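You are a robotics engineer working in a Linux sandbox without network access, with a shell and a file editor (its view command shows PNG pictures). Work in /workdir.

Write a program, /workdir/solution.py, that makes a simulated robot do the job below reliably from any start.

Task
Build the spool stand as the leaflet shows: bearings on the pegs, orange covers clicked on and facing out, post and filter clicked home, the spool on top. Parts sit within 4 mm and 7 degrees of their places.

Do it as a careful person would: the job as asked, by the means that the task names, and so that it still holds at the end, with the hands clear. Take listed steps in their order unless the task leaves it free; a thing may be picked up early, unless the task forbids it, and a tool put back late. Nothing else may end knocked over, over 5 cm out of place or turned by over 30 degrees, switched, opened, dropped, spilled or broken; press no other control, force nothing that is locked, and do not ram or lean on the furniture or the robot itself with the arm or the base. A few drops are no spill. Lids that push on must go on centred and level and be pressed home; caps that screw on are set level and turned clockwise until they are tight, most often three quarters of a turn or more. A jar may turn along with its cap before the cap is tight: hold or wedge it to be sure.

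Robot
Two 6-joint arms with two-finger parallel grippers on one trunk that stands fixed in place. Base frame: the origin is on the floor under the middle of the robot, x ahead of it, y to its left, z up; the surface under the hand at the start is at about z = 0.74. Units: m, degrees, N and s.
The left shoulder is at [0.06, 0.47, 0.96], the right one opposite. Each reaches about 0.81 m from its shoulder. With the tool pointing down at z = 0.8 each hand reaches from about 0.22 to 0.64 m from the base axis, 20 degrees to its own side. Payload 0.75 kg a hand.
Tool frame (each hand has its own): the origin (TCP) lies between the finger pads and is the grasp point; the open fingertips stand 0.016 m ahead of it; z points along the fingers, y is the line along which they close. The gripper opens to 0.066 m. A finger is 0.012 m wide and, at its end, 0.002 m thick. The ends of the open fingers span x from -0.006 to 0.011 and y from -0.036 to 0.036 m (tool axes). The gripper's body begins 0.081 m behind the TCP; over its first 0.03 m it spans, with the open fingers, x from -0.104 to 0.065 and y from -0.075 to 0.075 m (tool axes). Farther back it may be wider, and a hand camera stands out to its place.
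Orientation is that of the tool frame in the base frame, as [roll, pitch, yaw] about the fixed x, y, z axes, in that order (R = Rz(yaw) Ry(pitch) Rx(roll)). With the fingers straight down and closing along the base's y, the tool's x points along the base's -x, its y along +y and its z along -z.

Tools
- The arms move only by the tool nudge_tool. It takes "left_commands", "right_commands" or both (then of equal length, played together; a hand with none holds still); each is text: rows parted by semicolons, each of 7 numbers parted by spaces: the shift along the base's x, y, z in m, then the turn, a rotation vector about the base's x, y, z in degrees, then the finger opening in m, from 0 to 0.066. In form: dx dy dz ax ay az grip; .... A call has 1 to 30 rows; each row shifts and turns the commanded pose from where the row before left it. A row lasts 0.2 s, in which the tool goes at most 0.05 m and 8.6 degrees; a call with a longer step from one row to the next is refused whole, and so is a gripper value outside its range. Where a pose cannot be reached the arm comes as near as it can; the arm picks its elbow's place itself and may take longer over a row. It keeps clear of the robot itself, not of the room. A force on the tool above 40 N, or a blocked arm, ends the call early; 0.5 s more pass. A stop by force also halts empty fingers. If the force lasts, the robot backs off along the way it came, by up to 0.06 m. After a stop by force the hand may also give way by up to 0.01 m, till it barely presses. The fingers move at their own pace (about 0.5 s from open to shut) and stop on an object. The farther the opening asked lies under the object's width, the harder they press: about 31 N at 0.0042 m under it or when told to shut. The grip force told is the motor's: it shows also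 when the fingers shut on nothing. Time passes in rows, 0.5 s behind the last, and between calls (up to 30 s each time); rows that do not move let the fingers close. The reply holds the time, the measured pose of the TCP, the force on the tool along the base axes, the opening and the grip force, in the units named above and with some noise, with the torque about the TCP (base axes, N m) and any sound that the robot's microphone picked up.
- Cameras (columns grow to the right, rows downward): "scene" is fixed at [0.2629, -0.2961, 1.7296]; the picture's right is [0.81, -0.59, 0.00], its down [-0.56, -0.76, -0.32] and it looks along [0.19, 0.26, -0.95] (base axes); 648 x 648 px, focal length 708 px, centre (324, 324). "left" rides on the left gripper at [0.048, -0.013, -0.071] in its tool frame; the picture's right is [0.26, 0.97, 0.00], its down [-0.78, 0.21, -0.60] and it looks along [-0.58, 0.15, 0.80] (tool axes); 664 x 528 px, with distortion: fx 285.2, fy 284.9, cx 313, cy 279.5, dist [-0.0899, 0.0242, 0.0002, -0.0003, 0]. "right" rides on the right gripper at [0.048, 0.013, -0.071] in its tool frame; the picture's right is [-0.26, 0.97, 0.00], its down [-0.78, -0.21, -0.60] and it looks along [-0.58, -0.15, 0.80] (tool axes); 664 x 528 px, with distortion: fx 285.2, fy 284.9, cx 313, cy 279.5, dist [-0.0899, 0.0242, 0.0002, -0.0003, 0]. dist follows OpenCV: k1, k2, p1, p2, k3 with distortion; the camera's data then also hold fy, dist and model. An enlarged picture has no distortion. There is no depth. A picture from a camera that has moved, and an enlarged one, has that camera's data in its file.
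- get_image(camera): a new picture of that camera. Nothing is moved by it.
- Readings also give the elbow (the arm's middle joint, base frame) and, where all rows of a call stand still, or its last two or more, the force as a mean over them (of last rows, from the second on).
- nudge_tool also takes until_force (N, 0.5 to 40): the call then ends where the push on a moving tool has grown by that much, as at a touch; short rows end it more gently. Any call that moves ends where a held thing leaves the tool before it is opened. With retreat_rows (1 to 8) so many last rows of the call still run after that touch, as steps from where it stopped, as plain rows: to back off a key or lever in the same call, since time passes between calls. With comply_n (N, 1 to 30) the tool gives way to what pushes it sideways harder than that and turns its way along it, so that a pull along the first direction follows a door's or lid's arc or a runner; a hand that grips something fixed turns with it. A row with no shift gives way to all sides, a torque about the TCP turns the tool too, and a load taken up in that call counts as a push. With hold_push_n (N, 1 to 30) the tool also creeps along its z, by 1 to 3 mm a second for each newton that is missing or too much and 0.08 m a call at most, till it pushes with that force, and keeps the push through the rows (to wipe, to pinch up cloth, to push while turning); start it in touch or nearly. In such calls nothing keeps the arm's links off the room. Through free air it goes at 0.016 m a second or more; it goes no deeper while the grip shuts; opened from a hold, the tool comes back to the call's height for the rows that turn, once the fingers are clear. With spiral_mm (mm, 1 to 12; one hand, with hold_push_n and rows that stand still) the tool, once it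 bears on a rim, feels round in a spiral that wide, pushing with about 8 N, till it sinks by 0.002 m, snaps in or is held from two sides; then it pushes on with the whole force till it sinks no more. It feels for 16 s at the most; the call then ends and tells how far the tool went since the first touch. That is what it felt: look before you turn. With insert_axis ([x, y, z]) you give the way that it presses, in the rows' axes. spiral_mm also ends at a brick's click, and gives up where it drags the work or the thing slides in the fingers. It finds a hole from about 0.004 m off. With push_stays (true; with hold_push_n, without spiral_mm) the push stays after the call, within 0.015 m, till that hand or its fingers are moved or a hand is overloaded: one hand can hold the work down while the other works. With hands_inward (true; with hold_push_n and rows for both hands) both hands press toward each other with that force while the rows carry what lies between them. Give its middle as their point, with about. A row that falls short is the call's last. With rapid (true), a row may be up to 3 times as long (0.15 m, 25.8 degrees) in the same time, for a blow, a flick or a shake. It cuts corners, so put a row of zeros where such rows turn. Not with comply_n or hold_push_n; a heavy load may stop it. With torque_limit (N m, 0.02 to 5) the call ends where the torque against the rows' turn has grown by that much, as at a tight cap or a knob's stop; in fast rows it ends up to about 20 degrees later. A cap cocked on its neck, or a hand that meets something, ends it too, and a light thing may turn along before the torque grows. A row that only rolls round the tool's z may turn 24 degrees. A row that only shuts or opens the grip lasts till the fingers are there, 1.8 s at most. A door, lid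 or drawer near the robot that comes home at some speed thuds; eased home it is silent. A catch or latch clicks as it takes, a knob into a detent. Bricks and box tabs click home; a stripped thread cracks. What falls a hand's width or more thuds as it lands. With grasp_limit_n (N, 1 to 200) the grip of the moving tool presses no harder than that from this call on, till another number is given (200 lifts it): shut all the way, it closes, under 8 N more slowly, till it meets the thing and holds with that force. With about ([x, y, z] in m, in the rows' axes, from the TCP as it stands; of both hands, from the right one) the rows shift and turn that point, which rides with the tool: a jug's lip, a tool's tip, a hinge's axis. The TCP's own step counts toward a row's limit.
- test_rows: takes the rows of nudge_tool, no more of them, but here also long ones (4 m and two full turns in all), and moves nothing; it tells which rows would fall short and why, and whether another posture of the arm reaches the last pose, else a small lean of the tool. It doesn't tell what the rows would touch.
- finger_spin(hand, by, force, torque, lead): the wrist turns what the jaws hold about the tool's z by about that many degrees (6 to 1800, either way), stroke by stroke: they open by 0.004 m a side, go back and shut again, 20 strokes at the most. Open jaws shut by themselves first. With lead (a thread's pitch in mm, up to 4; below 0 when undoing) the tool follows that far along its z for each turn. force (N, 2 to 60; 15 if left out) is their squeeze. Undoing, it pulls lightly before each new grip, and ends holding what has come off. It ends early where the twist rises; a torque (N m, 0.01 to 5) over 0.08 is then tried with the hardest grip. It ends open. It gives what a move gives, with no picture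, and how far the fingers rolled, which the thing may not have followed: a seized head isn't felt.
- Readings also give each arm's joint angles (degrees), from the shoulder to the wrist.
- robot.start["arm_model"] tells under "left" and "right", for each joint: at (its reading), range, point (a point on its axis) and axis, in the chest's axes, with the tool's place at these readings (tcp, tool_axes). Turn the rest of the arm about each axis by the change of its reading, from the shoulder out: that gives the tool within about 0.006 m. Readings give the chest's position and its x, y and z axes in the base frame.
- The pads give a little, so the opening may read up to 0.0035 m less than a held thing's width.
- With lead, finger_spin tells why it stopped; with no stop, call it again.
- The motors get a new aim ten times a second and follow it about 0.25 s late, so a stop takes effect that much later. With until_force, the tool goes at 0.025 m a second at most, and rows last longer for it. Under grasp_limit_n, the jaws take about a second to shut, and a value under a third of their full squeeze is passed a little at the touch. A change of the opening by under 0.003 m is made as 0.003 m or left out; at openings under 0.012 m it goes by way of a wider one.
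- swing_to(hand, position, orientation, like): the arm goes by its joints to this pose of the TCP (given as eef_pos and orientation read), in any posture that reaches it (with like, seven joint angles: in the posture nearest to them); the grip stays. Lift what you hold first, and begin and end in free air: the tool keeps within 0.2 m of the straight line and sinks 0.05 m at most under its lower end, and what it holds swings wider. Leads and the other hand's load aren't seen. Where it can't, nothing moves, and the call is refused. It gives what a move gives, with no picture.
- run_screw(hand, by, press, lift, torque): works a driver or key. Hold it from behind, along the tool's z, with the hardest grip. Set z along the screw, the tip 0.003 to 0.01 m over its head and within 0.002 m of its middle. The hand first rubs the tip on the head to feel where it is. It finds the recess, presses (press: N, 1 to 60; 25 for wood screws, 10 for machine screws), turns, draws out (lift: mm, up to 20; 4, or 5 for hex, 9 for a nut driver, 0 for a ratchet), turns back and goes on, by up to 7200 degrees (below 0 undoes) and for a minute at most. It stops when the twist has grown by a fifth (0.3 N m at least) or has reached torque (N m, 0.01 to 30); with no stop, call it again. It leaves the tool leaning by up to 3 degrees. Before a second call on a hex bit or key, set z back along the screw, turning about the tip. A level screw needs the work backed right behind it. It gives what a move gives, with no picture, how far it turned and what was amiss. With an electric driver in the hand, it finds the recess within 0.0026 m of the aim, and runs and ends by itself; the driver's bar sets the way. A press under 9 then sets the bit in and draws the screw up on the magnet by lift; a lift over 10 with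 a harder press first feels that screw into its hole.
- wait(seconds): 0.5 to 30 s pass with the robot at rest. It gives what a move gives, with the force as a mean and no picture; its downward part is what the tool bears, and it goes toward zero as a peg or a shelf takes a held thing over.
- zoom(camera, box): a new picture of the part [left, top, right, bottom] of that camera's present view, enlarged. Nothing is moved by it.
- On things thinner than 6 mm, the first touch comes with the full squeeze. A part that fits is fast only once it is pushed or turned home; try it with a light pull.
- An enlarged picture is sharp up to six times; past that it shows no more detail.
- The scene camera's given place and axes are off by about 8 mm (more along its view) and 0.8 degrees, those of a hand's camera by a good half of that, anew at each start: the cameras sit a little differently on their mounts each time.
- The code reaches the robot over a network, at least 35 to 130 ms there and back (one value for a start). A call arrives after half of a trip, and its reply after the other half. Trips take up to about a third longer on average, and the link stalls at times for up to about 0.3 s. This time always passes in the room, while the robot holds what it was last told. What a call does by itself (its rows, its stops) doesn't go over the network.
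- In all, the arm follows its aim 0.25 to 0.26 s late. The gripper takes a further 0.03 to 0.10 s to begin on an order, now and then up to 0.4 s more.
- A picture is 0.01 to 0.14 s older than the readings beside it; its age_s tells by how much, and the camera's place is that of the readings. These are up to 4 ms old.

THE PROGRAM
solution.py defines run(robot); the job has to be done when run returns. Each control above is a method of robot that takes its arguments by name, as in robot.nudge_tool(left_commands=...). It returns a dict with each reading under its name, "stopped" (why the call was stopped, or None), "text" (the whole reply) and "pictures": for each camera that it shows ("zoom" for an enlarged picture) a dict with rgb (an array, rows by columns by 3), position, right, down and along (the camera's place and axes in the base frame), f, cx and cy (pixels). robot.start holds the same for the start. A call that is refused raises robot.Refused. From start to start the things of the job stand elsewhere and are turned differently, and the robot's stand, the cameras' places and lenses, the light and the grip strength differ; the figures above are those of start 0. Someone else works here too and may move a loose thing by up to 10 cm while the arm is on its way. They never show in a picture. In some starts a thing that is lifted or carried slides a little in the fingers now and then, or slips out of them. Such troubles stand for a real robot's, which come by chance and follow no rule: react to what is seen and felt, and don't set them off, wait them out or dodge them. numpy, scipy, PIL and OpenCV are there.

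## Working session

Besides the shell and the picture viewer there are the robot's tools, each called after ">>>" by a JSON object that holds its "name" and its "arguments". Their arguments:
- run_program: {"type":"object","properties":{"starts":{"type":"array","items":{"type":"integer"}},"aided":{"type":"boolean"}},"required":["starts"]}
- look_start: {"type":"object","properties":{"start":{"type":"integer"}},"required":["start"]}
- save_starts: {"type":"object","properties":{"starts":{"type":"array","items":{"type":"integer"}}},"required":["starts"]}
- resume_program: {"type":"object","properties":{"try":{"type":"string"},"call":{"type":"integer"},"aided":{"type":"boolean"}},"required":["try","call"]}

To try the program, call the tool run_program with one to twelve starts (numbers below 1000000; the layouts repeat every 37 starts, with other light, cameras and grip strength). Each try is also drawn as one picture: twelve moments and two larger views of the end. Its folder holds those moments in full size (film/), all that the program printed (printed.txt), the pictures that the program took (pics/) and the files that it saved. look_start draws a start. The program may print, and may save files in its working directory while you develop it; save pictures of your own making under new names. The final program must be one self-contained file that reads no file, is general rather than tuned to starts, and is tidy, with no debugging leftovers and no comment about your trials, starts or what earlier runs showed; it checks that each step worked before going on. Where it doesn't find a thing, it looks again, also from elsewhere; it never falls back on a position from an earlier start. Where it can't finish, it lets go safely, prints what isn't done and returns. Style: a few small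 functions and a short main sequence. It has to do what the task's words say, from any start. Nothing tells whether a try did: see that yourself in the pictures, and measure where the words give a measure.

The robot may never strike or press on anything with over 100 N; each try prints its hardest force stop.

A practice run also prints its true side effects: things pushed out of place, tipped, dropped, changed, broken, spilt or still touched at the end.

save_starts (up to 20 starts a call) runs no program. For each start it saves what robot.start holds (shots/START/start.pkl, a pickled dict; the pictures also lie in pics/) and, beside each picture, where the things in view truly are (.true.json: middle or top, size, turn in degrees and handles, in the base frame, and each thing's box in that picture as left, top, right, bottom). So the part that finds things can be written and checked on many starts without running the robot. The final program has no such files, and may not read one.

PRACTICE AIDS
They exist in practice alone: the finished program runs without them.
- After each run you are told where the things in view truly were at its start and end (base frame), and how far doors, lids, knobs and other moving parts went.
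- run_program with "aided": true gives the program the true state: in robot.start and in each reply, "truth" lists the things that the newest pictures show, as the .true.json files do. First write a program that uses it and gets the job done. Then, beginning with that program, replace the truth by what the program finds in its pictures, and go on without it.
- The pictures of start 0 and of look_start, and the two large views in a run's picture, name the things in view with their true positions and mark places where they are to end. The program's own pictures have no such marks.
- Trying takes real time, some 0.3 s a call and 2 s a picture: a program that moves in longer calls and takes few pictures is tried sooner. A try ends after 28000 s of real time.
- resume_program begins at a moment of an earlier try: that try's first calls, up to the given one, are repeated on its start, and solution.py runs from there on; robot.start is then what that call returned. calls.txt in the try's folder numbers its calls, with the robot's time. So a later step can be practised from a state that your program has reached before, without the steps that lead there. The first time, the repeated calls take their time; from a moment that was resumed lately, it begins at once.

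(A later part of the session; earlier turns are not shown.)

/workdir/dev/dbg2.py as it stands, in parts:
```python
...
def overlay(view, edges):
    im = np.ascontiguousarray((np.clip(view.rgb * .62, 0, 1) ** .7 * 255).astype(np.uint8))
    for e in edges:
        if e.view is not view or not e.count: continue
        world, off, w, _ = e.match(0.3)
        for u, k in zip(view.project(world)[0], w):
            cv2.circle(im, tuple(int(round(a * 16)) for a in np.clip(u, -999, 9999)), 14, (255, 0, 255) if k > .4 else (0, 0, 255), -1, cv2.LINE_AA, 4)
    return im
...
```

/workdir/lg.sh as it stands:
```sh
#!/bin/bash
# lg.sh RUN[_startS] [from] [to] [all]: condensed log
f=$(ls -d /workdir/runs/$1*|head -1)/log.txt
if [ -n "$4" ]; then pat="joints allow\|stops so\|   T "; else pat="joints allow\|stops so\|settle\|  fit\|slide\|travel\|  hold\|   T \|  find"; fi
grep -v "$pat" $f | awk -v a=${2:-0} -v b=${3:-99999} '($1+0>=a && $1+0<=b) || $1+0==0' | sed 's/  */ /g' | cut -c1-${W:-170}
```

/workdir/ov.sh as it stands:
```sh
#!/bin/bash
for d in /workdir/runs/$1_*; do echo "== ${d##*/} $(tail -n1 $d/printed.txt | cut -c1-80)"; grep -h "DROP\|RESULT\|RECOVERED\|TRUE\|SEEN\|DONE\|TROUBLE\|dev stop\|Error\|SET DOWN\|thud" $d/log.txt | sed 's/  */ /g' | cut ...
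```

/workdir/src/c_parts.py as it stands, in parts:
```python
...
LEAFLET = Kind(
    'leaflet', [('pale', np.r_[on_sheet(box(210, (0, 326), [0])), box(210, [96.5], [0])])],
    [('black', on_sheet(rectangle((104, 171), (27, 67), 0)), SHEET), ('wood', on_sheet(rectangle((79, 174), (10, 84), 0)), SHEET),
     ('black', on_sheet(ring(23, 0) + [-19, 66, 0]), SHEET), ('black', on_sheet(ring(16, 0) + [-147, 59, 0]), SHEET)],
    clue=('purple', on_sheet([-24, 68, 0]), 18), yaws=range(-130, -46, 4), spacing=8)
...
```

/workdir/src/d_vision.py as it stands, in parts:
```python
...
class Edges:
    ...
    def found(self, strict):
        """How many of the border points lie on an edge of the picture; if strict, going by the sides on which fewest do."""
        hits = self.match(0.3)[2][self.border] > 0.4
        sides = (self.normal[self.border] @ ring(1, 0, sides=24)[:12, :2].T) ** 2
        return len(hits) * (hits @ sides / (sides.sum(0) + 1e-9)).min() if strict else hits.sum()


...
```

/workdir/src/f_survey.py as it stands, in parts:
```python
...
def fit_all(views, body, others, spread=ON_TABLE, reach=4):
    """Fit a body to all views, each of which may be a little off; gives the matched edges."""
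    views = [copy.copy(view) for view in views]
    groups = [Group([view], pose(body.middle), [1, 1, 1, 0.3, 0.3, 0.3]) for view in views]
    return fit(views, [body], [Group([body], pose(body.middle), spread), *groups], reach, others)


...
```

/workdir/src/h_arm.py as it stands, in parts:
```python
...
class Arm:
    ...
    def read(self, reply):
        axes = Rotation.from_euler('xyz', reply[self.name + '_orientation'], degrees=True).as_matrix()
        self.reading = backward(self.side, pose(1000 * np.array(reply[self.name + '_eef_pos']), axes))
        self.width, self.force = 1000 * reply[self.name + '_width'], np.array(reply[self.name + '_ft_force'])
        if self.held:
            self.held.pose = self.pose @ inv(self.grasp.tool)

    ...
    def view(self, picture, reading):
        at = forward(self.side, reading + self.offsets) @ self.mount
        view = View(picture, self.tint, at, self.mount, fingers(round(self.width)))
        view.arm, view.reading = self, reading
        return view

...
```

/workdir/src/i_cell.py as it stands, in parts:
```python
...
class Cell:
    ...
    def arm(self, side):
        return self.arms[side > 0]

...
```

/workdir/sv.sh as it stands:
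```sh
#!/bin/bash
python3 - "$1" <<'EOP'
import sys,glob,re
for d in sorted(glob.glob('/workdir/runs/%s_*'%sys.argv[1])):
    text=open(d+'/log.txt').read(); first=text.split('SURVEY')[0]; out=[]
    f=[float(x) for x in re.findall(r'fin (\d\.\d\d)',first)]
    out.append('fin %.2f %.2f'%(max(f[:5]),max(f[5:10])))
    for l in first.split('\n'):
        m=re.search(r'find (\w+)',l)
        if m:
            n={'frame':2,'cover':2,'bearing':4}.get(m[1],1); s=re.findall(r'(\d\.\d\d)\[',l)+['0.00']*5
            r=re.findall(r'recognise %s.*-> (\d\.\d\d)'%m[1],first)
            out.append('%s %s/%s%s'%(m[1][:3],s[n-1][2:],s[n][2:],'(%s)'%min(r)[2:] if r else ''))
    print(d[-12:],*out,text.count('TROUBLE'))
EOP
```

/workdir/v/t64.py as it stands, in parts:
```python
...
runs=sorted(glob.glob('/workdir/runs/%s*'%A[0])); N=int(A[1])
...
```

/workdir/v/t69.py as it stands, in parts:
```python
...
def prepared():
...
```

>>> {"name": "run_program", "arguments": {"starts": [171,187,189,192,194,196,199]}}

```text
start 171: the program ran to its end; ended at 1882 s after 1150 calls; force stops 0; side effects: none; picture: runs/058_start171/film.png
truly, at the start (base frame, m): stand base middle [0.567, -0.162, 0.756], turned -12.0 degrees; roller frame middle [0.468, 0.049, 0.75], turned 177.0 degrees; ball bearing middle [0.583, 0.247, 0.755], turned -87.0 degrees; ball bearing middle [0.585, 0.195, 0.755], turned -87.0 degrees; roller frame middle [0.702, 0.154, 0.75], turned -89.0 degrees; ball bearing middle [0.587, 0.143, 0.755], turned -87.0 degrees; ball bearing middle [0.59, 0.091, 0.755], turned -87.0 degrees; small spool middle [0.513, -0.374, 0.817], turned -5.0 degrees; frame cover middle [0.403, -0.078, 0.744], turned 8.0 degrees; frame cover middle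 [0.41, 0.212, 0.744], turned -29.0 degrees; guide post middle [0.353, -0.211, 0.78], turned -91.0 degrees; dust filter middle [0.367, -0.344, 0.751], turned 34.0 degrees; post holder middle [0.353, -0.211, 0.749], turned -91.0 degrees; bearing rack middle [0.586, 0.169, 0.748], turned -87.0 degrees; spool chock middle [0.513, -0.374, 0.75], turned -95.0 degrees
truly, at the end (base frame, m): stand base middle [0.543, -0.177, 0.756], turned 0.0 degrees; roller frame middle [0.564, -0.154, 0.779], turned 90.0 degrees; ball bearing middle [0.566, -0.194, 0.789], turned -93.0 degrees; ball bearing middle [0.566, -0.114, 0.789], turned -22.0 degrees; roller frame middle [0.523, -0.154, 0.779], turned -90.0 degrees; ball bearing middle [0.522, -0.114, 0.789], turned -89.0 degrees; ball bearing middle [0.522, -0.194, 0.789], turned -87.0 degrees; small spool middle [0.545, -0.154, 0.859], turned 131.0 degrees; frame cover middle [0.513, -0.154, 0.788], turned 90.0 degrees; frame cover middle [0.575, -0.154, 0.788], turned -90.0 degrees; guide post middle [0.543, -0.25, 0.79], turned 179.0 degrees; dust filter middle [0.543, -0.25, 0.831], turned 180.0 degrees; post holder middle [0.353, -0.211, 0.749], turned -91.0 degrees; spool chock middle [0.513, -0.374, 0.75], turned -95.0 degrees; red tape gun middle [0.514, 0.549, 0.769], turned 10.0 degrees
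Trying again: the frame had to be dragged within reach first.
The spool stand is built.

start 187: the program ran to its end; ended at 1828 s after 1137 calls; force stops 0; side effects: none; picture: runs/058_start187/film.png
truly, at the start (base frame, m): stand base middle [0.514, -0.238, 0.756], turned 97.0 degrees; roller frame middle [0.574, -0.04, 0.75], turned 105.0 degrees; ball bearing middle [0.419, 0.12, 0.755], turned -86.0 degrees; ball bearing middle [0.423, 0.069, 0.755], turned -86.0 degrees; roller frame middle [0.461, 0.246, 0.75], turned -86.0 degrees; ball bearing middle [0.427, 0.017, 0.755], turned -86.0 degrees; ball bearing middle [0.431, -0.035, 0.755], turned -86.0 degrees; small spool middle [0.575, -0.397, 0.817], turned -18.0 degrees; frame cover middle [0.338, -0.242, 0.744], turned -30.0 degrees; frame cover middle [0.325, 0.073, 0.744], turned -92.0 degrees; guide post middle [0.34, -0.359, 0.78], turned -127.0 degrees; dust filter middle [0.394, -0.517, 0.751], turned 115.0 degrees; post holder middle [0.34, -0.359, 0.749], turned -127.0 degrees; bearing rack middle [0.425, 0.043, 0.748], turned -86.0 degrees; spool chock middle [0.575, -0.397, 0.75], turned -108.0 degrees
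truly, at the end (base frame, m): stand base middle [0.514, -0.241, 0.756], turned 95.0 degrees; roller frame middle [0.494, -0.263, 0.779], turned 5.0 degrees; ball bearing middle [0.529, -0.217, 0.789], turned 9.0 degrees; ball bearing middle [0.45, -0.224, 0.789], turned -179.0 degrees; roller frame middle [0.49, -0.222, 0.779], turned -175.0 degrees; ball bearing middle [0.454, -0.269, 0.789], turned 6.0 degrees; small spool middle [0.491, -0.243, 0.859], turned 15.0 degrees; frame cover middle [0.495, -0.274, 0.788], turned -175.0 degrees; frame cover middle [0.489, -0.212, 0.788], turned 5.0 degrees; guide post middle [0.587, -0.234, 0.79], turned -85.0 degrees; dust filter middle [0.587, -0.234, 0.831], turned -85.0 degrees; post holder middle [0.34, -0.359, 0.749], turned -127.0 degrees; red tape gun middle [0.464, 0.449, 0.769], turned 10.0 degrees; brown carton right bottom flap middle [0.338, 0.655, 0.744], turned to -0.0 degrees (shut 90.0, open 0.0); brown carton back bottom flap middle [0.334, 0.685, 0.751], turned to 0.0 degrees (shut 90.0, open 0.0); brown carton right wall middle [0.42, 0.655, 0.744], turned to 2.0 degrees (shut 90.0, open 0.0)
truly, parts that move: brown carton right bottom flap turns from 90 (shut) to 0 (open) degrees: -0 at the start, -0 to -0 on the way, -0 at the end; brown carton back bottom flap turns from 90 (shut) to 0 (open) degrees: 0 at the start, 0 to 0 on the way, 0 at the end; brown carton right wall turns from 90 (shut) to 0 (open) degrees: 2 at the start, 2 to 2 on the way, 2 at the end; brown carton right top flap turns from 90 (shut) to 0 (open) degrees: -0 at the start, -0 to -0 on the way, -0 at the end
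Trying again: the frame is not where it was.
Trying again: the frame had to be dragged within reach first.
The spool stand is built.

start 189: the program ran to its end; ended at 1641 s after 1019 calls; force stops 0; side effects: none; picture: runs/058_start189/film.png
truly, at the start (base frame, m): stand base middle [0.475, -0.204, 0.756], turned 149.0 degrees; roller frame middle [0.56, 0.026, 0.75], turned -13.0 degrees; ball bearing middle [0.416, 0.127, 0.755], turned -110.0 degrees; ball bearing middle [0.398, 0.078, 0.755], turned -110.0 degrees; roller frame middle [0.473, 0.243, 0.75], turned -131.0 degrees; ball bearing middle [0.38, 0.03, 0.755], turned -110.0 degrees; ball bearing middle [0.362, -0.019, 0.755], turned -110.0 degrees; small spool middle [0.386, -0.484, 0.817], turned -36.0 degrees; frame cover middle [0.246, -0.159, 0.744], turned -84.0 degrees; frame cover middle [0.244, 0.121, 0.744], turned 89.0 degrees; guide post middle [0.289, -0.339, 0.78], turned -74.0 degrees; dust filter middle [0.32, -0.183, 0.751], turned -169.0 degrees; post holder middle [0.289, -0.339, 0.749], turned -74.0 degrees; bearing rack middle [0.389, 0.054, 0.748], turned -110.0 degrees; spool chock middle [0.386, -0.484, 0.75], turned -126.0 degrees
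truly, at the end (base frame, m): stand base middle [0.477, -0.204, 0.756], turned 148.0 degrees; roller frame middle [0.482, -0.235, 0.779], turned 58.0 degrees; ball bearing middle [0.467, -0.178, 0.789], turned -124.0 degrees; ball bearing middle [0.425, -0.245, 0.789], turned 68.0 degrees; roller frame middle [0.447, -0.212, 0.779], turned -122.0 degrees; ball bearing middle [0.463, -0.269, 0.789], turned -115.0 degrees; ball bearing middle [0.505, -0.201, 0.789], turned 46.0 degrees; small spool middle [0.465, -0.224, 0.859], turned 66.0 degrees; frame cover middle [0.491, -0.24, 0.788], turned 58.0 degrees; frame cover middle [0.439, -0.207, 0.788], turned -122.0 degrees; guide post middle [0.516, -0.142, 0.79], turned -32.0 degrees; dust filter middle [0.516, -0.142, 0.831], turned 148.0 degrees; post holder middle [0.29, -0.339, 0.749], turned -74.0 degrees; red tape gun middle [0.414, 0.449, 0.769], turned 10.0 degrees; spool chock middle [0.386, -0.484, 0.75], turned -126.0 degrees; brown carton right bottom flap middle [0.287, 0.655, 0.744], turned to -0.0 degrees (shut 90.0, open 0.0)
truly, parts that move: brown carton right bottom flap turns from 90 (shut) to 0 (open) degrees: -0 at the start, -0 to -0 on the way, -0 at the end; brown carton right wall turns from 90 (shut) to 0 (open) degrees: 2 at the start, 2 to 2 on the way, 2 at the end
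Trying again: the right arm fell short: out of reach.
The spool stand is built.

start 192: the program ran to its end; ended at 1597 s after 940 calls; force stops 0; side effects: none; picture: runs/058_start192/film.png
truly, at the start (base frame, m): stand base middle [0.349, -0.263, 0.756], turned 8.0 degrees; roller frame middle [0.392, -0.044, 0.75], turned -87.0 degrees; ball bearing middle [0.466, 0.035, 0.755], turned -85.0 degrees; ball bearing middle [0.471, -0.017, 0.755], turned -85.0 degrees; roller frame middle [0.406, 0.135, 0.75], turned -30.0 degrees; ball bearing middle [0.475, -0.069, 0.755], turned -85.0 degrees; ball bearing middle [0.48, -0.121, 0.755], turned -85.0 degrees; small spool middle [0.431, -0.471, 0.817], turned -6.0 degrees; frame cover middle [0.509, -0.277, 0.744], turned -104.0 degrees; frame cover middle [0.282, -0.059, 0.744], turned 120.0 degrees; guide post middle [0.3, -0.445, 0.78], turned -76.0 degrees; dust filter middle [0.55, -0.49, 0.751], turned -27.0 degrees; bearing rack middle [0.473, -0.043, 0.748], turned -85.0 degrees; post holder middle [0.3, -0.445, 0.749], turned -76.0 degrees; spool chock middle [0.431, -0.471, 0.75], turned -96.0 degrees
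truly, at the end (base frame, m): stand base middle [0.348, -0.263, 0.756], turned 7.0 degrees; roller frame middle [0.325, -0.243, 0.779], turned -83.0 degrees; ball bearing middle [0.318, -0.204, 0.789], turned -89.0 degrees; ball bearing middle [0.328, -0.283, 0.789], turned -86.0 degrees; roller frame middle [0.366, -0.238, 0.779], turned 97.0 degrees; ball bearing middle [0.362, -0.199, 0.789], turned 93.0 degrees; ball bearing middle [0.373, -0.278, 0.789], turned 100.0 degrees; small spool middle [0.346, -0.241, 0.859], turned -59.0 degrees; frame cover middle [0.314, -0.245, 0.788], turned -83.0 degrees; frame cover middle [0.376, -0.237, 0.788], turned 97.0 degrees; guide post middle [0.358, -0.336, 0.79], turned 8.0 degrees; dust filter middle [0.358, -0.336, 0.831], turned -172.0 degrees; post holder middle [0.302, -0.444, 0.749], turned -76.0 degrees; red tape gun middle [0.414, 0.399, 0.769], turned 10.0 degrees; spool chock middle [0.431, -0.471, 0.75], turned -96.0 degrees; brown carton right wall middle [0.37, 0.605, 0.744], turned to 2.0 degrees (shut 90.0, open 0.0)
truly, parts that move: brown carton right wall turns from 90 (shut) to 0 (open) degrees: 2 at the start, 2 to 2 on the way, 2 at the end; brown carton right bottom flap turns from 90 (shut) to 0 (open) degrees: -0 at the start, -0 to -0 on the way, -0 at the end; brown carton back wall turns from 90 (shut) to 0 (open) degrees: 178 at the start, 178 to 178 on the way, 178 at the end
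The spool stand is built.

start 194: the program ran to its end; ended at 1428 s after 910 calls; force stops 0; side effects: none; picture: runs/058_start194/film.png
truly, at the start (base frame, m): stand base middle [0.473, -0.193, 0.756], turned -121.0 degrees; roller frame middle [0.655, 0.148, 0.75], turned 94.0 degrees; ball bearing middle [0.498, 0.134, 0.755], turned -89.0 degrees; ball bearing middle [0.498, 0.082, 0.755], turned -89.0 degrees; roller frame middle [0.384, 0.046, 0.75], turned 12.0 degrees; ball bearing middle [0.499, 0.03, 0.755], turned -89.0 degrees; ball bearing middle [0.5, -0.022, 0.755], turned -89.0 degrees; small spool middle [0.515, -0.355, 0.817], turned 0.0 degrees; frame cover middle [0.314, -0.087, 0.744], turned -80.0 degrees; frame cover middle [0.412, 0.277, 0.744], turned 11.0 degrees; guide post middle [0.268, -0.203, 0.78], turned -83.0 degrees; dust filter middle [0.308, -0.44, 0.751], turned 102.0 degrees; bearing rack middle [0.499, 0.056, 0.748], turned -89.0 degrees; post holder middle [0.268, -0.203, 0.749], turned -83.0 degrees; red tape gun middle [0.414, 0.499, 0.769], turned 10.0 degrees
truly, at the end (base frame, m): stand base middle [0.472, -0.194, 0.756], turned -121.0 degrees; roller frame middle [0.502, -0.188, 0.779], turned 149.0 degrees; ball bearing middle [0.446, -0.205, 0.788], turned -35.0 degrees; ball bearing middle [0.515, -0.246, 0.789], turned 160.0 degrees; roller frame middle [0.481, -0.224, 0.779], turned -31.0 degrees; ball bearing middle [0.468, -0.166, 0.789], turned -29.0 degrees; ball bearing middle [0.537, -0.207, 0.789], turned -27.0 degrees; small spool middle [0.492, -0.205, 0.859], turned 148.0 degrees; frame cover middle [0.507, -0.179, 0.788], turned -31.0 degrees; frame cover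 middle [0.476, -0.233, 0.788], turned 149.0 degrees; guide post middle [0.409, -0.157, 0.79], turned -121.0 degrees; dust filter middle [0.409, -0.157, 0.831], turned -121.0 degrees; red tape gun middle [0.414, 0.499, 0.769], turned 10.0 degrees; post holder middle [0.268, -0.203, 0.749], turned -83.0 degrees; spool chock middle [0.515, -0.355, 0.75], turned -89.0 degrees; brown carton right bottom flap middle [0.288, 0.705, 0.744], turned to -0.0 degrees (shut 90.0, open 0.0)
truly, parts that move: brown carton right wall turns from 90 (shut) to 0 (open) degrees: 2 at the start, 2 to 2 on the way, 2 at the end; brown carton back bottom flap turns from 90 (shut) to 0 (open) degrees: 0 at the start, 0 to 0 on the way, 0 at the end; brown carton right bottom flap turns from 90 (shut) to 0 (open) degrees: -0 at the start, -0 to -0 on the way, -0 at the end
The spool stand is built.

start 196: the program ran to its end; ended at 1733 s after 1070 calls; force stops 0; side effects: none; picture: runs/058_start196/film.png
truly, at the start (base frame, m): stand base middle [0.383, -0.115, 0.756], turned 89.0 degrees; roller frame middle [0.536, 0.338, 0.75], turned 112.0 degrees; ball bearing middle [0.49, 0.225, 0.755], turned -90.0 degrees; ball bearing middle [0.49, 0.173, 0.755], turned -90.0 degrees; roller frame middle [0.553, 0.086, 0.75], turned 94.0 degrees; ball bearing middle [0.49, 0.121, 0.755], turned -90.0 degrees; ball bearing middle [0.49, 0.069, 0.755], turned -90.0 degrees; small spool middle [0.47, -0.326, 0.817], turned -1.0 degrees; frame cover middle [0.392, 0.089, 0.744], turned 51.0 degrees; frame cover middle [0.302, 0.197, 0.744], turned 150.0 degrees; guide post middle [0.3, -0.276, 0.78], turned -96.0 degrees; dust filter middle [0.399, -0.254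, 0.751], turned -16.0 degrees; bearing rack middle [0.49, 0.147, 0.748], turned -90.0 degrees; post holder middle [0.3, -0.276, 0.749], turned -96.0 degrees; red tape gun middle [0.414, 0.549, 0.769], turned 10.0 degrees; spool chock middle [0.47, -0.326, 0.75], turned -91.0 degrees
truly, at the end (base frame, m): stand base middle [0.383, -0.117, 0.756], turned 88.0 degrees; roller frame middle [0.361, -0.096, 0.779], turned 178.0 degrees; ball bearing middle [0.401, -0.095, 0.789], turned -3.0 degrees; ball bearing middle [0.321, -0.093, 0.789], turned 55.0 degrees; roller frame middle [0.36, -0.137, 0.779], turned -2.0 degrees; ball bearing middle [0.32, -0.137, 0.789], turned 176.0 degrees; ball bearing middle [0.4, -0.14, 0.789], turned -2.0 degrees; small spool middle [0.36, -0.116, 0.859], turned 69.0 degrees; frame cover middle [0.359, -0.147, 0.788], turned 178.0 degrees; frame cover middle [0.361, -0.085, 0.788], turned 178.0 degrees; guide post middle [0.456, -0.12, 0.79], turned -92.0 degrees; dust filter middle [0.456, -0.12, 0.831], turned -92.0 degrees; post holder middle [0.3, -0.276, 0.749], turned -96.0 degrees; red tape gun middle [0.414, 0.549, 0.769], turned 10.0 degrees; spool chock middle [0.469, -0.326, 0.75], turned -91.0 degrees; bearing rack middle [0.49, 0.147, 0.748], turned -90.0 degrees
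truly, parts that move: brown carton right top flap turns from 90 (shut) to 0 (open) degrees: -0 at the start, -0 to -0 on the way, -0 at the end; brown carton right bottom flap turns from 90 (shut) to 0 (open) degrees: -0 at the start, -0 to -0 on the way, -0 at the end
Trying again: the cover is not where it was.
The spool stand is built.

start 199: the program ran to its end; ended at 1567 s after 1015 calls; force stops 0; side effects: none; picture: runs/058_start199/film.png
truly, at the start (base frame, m): stand base middle [0.557, -0.167, 0.756], turned -1.0 degrees; roller frame middle [0.352, -0.16, 0.75], turned -18.0 degrees; ball bearing middle [0.493, 0.199, 0.755], turned -113.0 degrees; ball bearing middle [0.473, 0.151, 0.755], turned -113.0 degrees; roller frame middle [0.581, 0.248, 0.75], turned -98.0 degrees; ball bearing middle [0.453, 0.103, 0.755], turned -113.0 degrees; ball bearing middle [0.433, 0.055, 0.755], turned -113.0 degrees; small spool middle [0.537, -0.421, 0.817], turned 11.0 degrees; frame cover middle [0.349, -0.022, 0.744], turned -100.0 degrees; frame cover middle [0.311, 0.117, 0.744], turned 65.0 degrees; guide post middle [0.333, -0.352, 0.78], turned -98.0 degrees; dust filter middle [0.305, -0.247, 0.751], turned -36.0 degrees; bearing rack middle [0.463, 0.127, 0.748], turned -113.0 degrees; post holder middle [0.333, -0.352, 0.749], turned -98.0 degrees
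truly, at the end (base frame, m): stand base middle [0.531, -0.187, 0.756], turned 14.0 degrees; roller frame middle [0.545, -0.16, 0.779], turned 104.0 degrees; ball bearing middle [0.557, -0.199, 0.789], turned -62.0 degrees; ball bearing middle [0.538, -0.121, 0.789], turned -74.0 degrees; roller frame middle [0.505, -0.17, 0.779], turned -76.0 degrees; ball bearing middle [0.494, -0.131, 0.789], turned 111.0 degrees; ball bearing middle [0.513, -0.209, 0.789], turned -82.0 degrees; small spool middle [0.525, -0.165, 0.859], turned -71.0 degrees; frame cover middle [0.495, -0.172, 0.788], turned 104.0 degrees; frame cover middle [0.555, -0.158, 0.788], turned 104.0 degrees; guide post middle [0.548, -0.258, 0.79], turned -167.0 degrees; dust filter middle [0.548, -0.258, 0.831], turned -167.0 degrees; post holder middle [0.333, -0.352, 0.749], turned -98.0 degrees; red tape gun middle [0.464, 0.499, 0.769], turned 10.0 degrees; spool chock middle [0.537, -0.422, 0.75], turned -79.0 degrees; brown carton right bottom flap middle [0.338, 0.705, 0.744], turned to -0.0 degrees (shut 90.0, open 0.0)
truly, parts that move: brown carton right bottom flap turns from 90 (shut) to 0 (open) degrees: -0 at the start, -0 to -0 on the way, -0 at the end
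The spool stand is built.
```

```bash
cd /workdir && ./ov.sh 058; ./sv.sh 058
```

```text
== 058_start171 The spool stand is built.
0:139 
 166 217 TROUBLE the frame had to be dragged within reach first < drag < drag
1:297 2:402 3:536 4:657 5:753 6:849 7:945 8:1004 9:1098 10:1148 
== 058_start187 The spool stand is built.
0:134 
 137 91 TROUBLE the frame is not where it was < approach < take
 208 158 TROUBLE the frame had to be dragged within reach first < drag < drag
1:317 2:419 3:514 4:598 5:686 6:815 7:916 8:967 9:1085 10:1134 
== 058_start189 The spool stand is built.
0:119 1:232 2:319 3:407 4:494 5:586 6:700 
 707 216 TROUBLE the right arm fell short: out of reach < send < send
7:857 8:906 9:963 10:1016 
== 058_start192 The spool stand is built.
0:129 1:206 2:306 3:406 4:480 5:564 6:648 7:744 8:802 9:893 10:937 
== 058_start194 The spool stand is built.
0:122 1:204 2:302 3:407 4:495 5:589 6:676 7:762 8:813 9:864 10:907 
== 058_start196 The spool stand is built.
0:130 1:209 2:326 3:429 
 432 161 TROUBLE the cover is not where it was < approach < take
4:570 5:678 6:765 7:863 8:918 9:1012 10:1067 
== 058_start199 The spool stand is built.
0:177 1:260 2:355 3:449 4:590 5:693 6:785 7:867 8:914 9:966 10:1012 
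058_start171 fin 0.99 0.97 bas 78/35 spo 65/16 lea 58/23 rac 72/56 fra 78/00(83) cov 79/04(87) fil 60/00(67) bea 39/00(57) pos 66/22(70) 1
058_start187 fin 0.99 0.97 bas 72/24 spo 67/26 lea 52/28 rac 69/41 fra 78/00(82) cov 72/18(84) fil 59/00(70) bea 36/00(62) pos 61/28(74) 2
058_start189 fin 0.99 0.96 bas 75/23 spo 58/13 lea 56/29 rac 77/00 fra 76/00(83) cov 70/27(83) fil 67/00(72) bea 33/00(59) pos 65/13(70) 1
058_start192 fin 0.98 0.98 bas 73/14 spo 61/27 lea 41/29 rac 70/48 fra 67/00(75) cov 77/19(86) fil 51/00(61) bea 37/00(60) pos 63/22(60) 0
058_start194 fin 0.98 0.96 bas 79/46 spo 66/18 lea 52/17 rac 71/52 fra 74/00(82) cov 77/18(86) fil 73/00(74) bea 38/00(65) pos 67/29(70) 0
058_start196 fin 0.99 0.97 bas 76/49 spo 69/00 lea 55/23 rac 73/41 fra 79/00(86) cov 76/13(75) fil 69/00(79) bea 39/00(66) pos 67/16(75) 1
058_start199 fin 0.97 0.99 bas 79/27 spo 67/00 lea 56/19 rac 73/33 fra 80/00(87) cov 76/05(85) fil 68/00(75) bea 39/00(61) pos 65/24(77) 0
```

```bash
cd /workdir && W=230 ./lg.sh 058_start189 700 712 all; grep -h "find leaf\|SURVEY" runs/058_start192/log.txt | cut -c1-220; export OMP_NUM_THREADS=1 OPENBLAS_NUM_THREADS=1; cat > v/t70.py <<'EOF'
import sys
C=sys.argv[1:]; sys.argv=['x',C[0]]
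exec(open('/workdir/v/t69.py').read())
d=runs[0]; cell,views,things=prepared(); L=next(b for b in things if b.shape is LEAFLET)
es=fit_all(views,L,things)
for e in es: print(e.view.arm.name,e.count,e.whole,e.border.sum(),e.found(False))
es=sorted(es,key=lambda e:-e.count)[:4]
ims=[overlay(e.view,[e]) for e in es]
cv2.imwrite('a.png',np.vstack([np.hstack(ims[:2]),np.hstack(ims[2:4])])[...,::-1])
EOF
python3 v/t70.py 058_start192
```

```text
 700 209 slide right [ 489.1 -193.8 851.7] miss [ 0.9 -0.4 1.5 0.1 -0.1 0.2] F [-0.4 -0.2 -7.3]
 700 209 DONE 6 bearing
 700 215 route cover 9.4 1 at [38.6 0. 21. ] z [ 0. 0. -1.] y [0. 1. 0.] w 28 tw 0 => at [ -8.7 -15.1 4.5] z [1. 0.3 0. ] y [0. 0. 1.] w 9 tw 0
 701 215 travel right [ 240.7 -117.7 811. ] miss [-0.2 5.4 -0.4 -0. -0.1 -0.1] q [ 63. 24. 108. -0. 48. -33.]
 702 216 fit f170 cov 0.97 R[ 0.3 0.4 1.7 0.1 -0.1 0.1]
 703 216 slide right [ 241.1 -117.2 783. ] miss [-0.4 -3.3 -3.1 -0.2 -0.1 -0.3] F [0.4 2. 4.8]
 705 216 settle right None miss [-0.5 -1.4 0.4 1. -0.3 0.1] F [1.5 3.6 2.5]
 706 216 fit f171 cov 0.97
 707 216 > right hand out of reach, approached as far as the arm can: row 2 (row 2: the arm would meet the robot's body; short by 0.004 m and 0.0 degrees)
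 707 216 TROUBLE the right arm fell short: out of reach < send < send
 708 216 grip left 66 65.9 F [ 7.2 -3.6 4.5]
 709 216 grip left 66 65.9 F [ 7.9 -3.4 4.2]
 710 216 slide left [ 291.1 399.2 1082.6] miss [ 0.3 0.2 -1.4 0.1 0.1 -0. ] F [ 1. -0.4 -6.9]
 711 216 grip right 40 39.5 F [-3.7 -6.3 3.8]
 712 216 grip right 40 39.5 F [-3.2 -6.2 4.6]
  24    29   find leaflet 1 0.41[ 770. -274.  872.] 0.29[ 786. -284.  872.] 0.24[ 725. -161.  872.]
  49    64 SURVEY base[ 349. -268.  758.] choc[ 429. -479.  750.] spoo[ 429. -479.  817.] leaf[ 770. -274.  872.] rack[478. -48. 746.] fram[411. 132. 750.] fram[395. -48. 750.] cove[ 511. -284.  745.] cove[284. -62. 745.
   0    16 offsets [-0.5 -0.4 -0.3  2.5 -1.2  2.9] [-0.6 -0.  -0.3 -0.8  2.1 -1.6]
left 47 383 43 8
left 4 383 4 1
left 128 383 115 41
left 77 383 46 26
right 377 383 336 160
right 245 342 245 119
right 316 383 275 109
right 289 326 289 143
right 176 326 176 90
```

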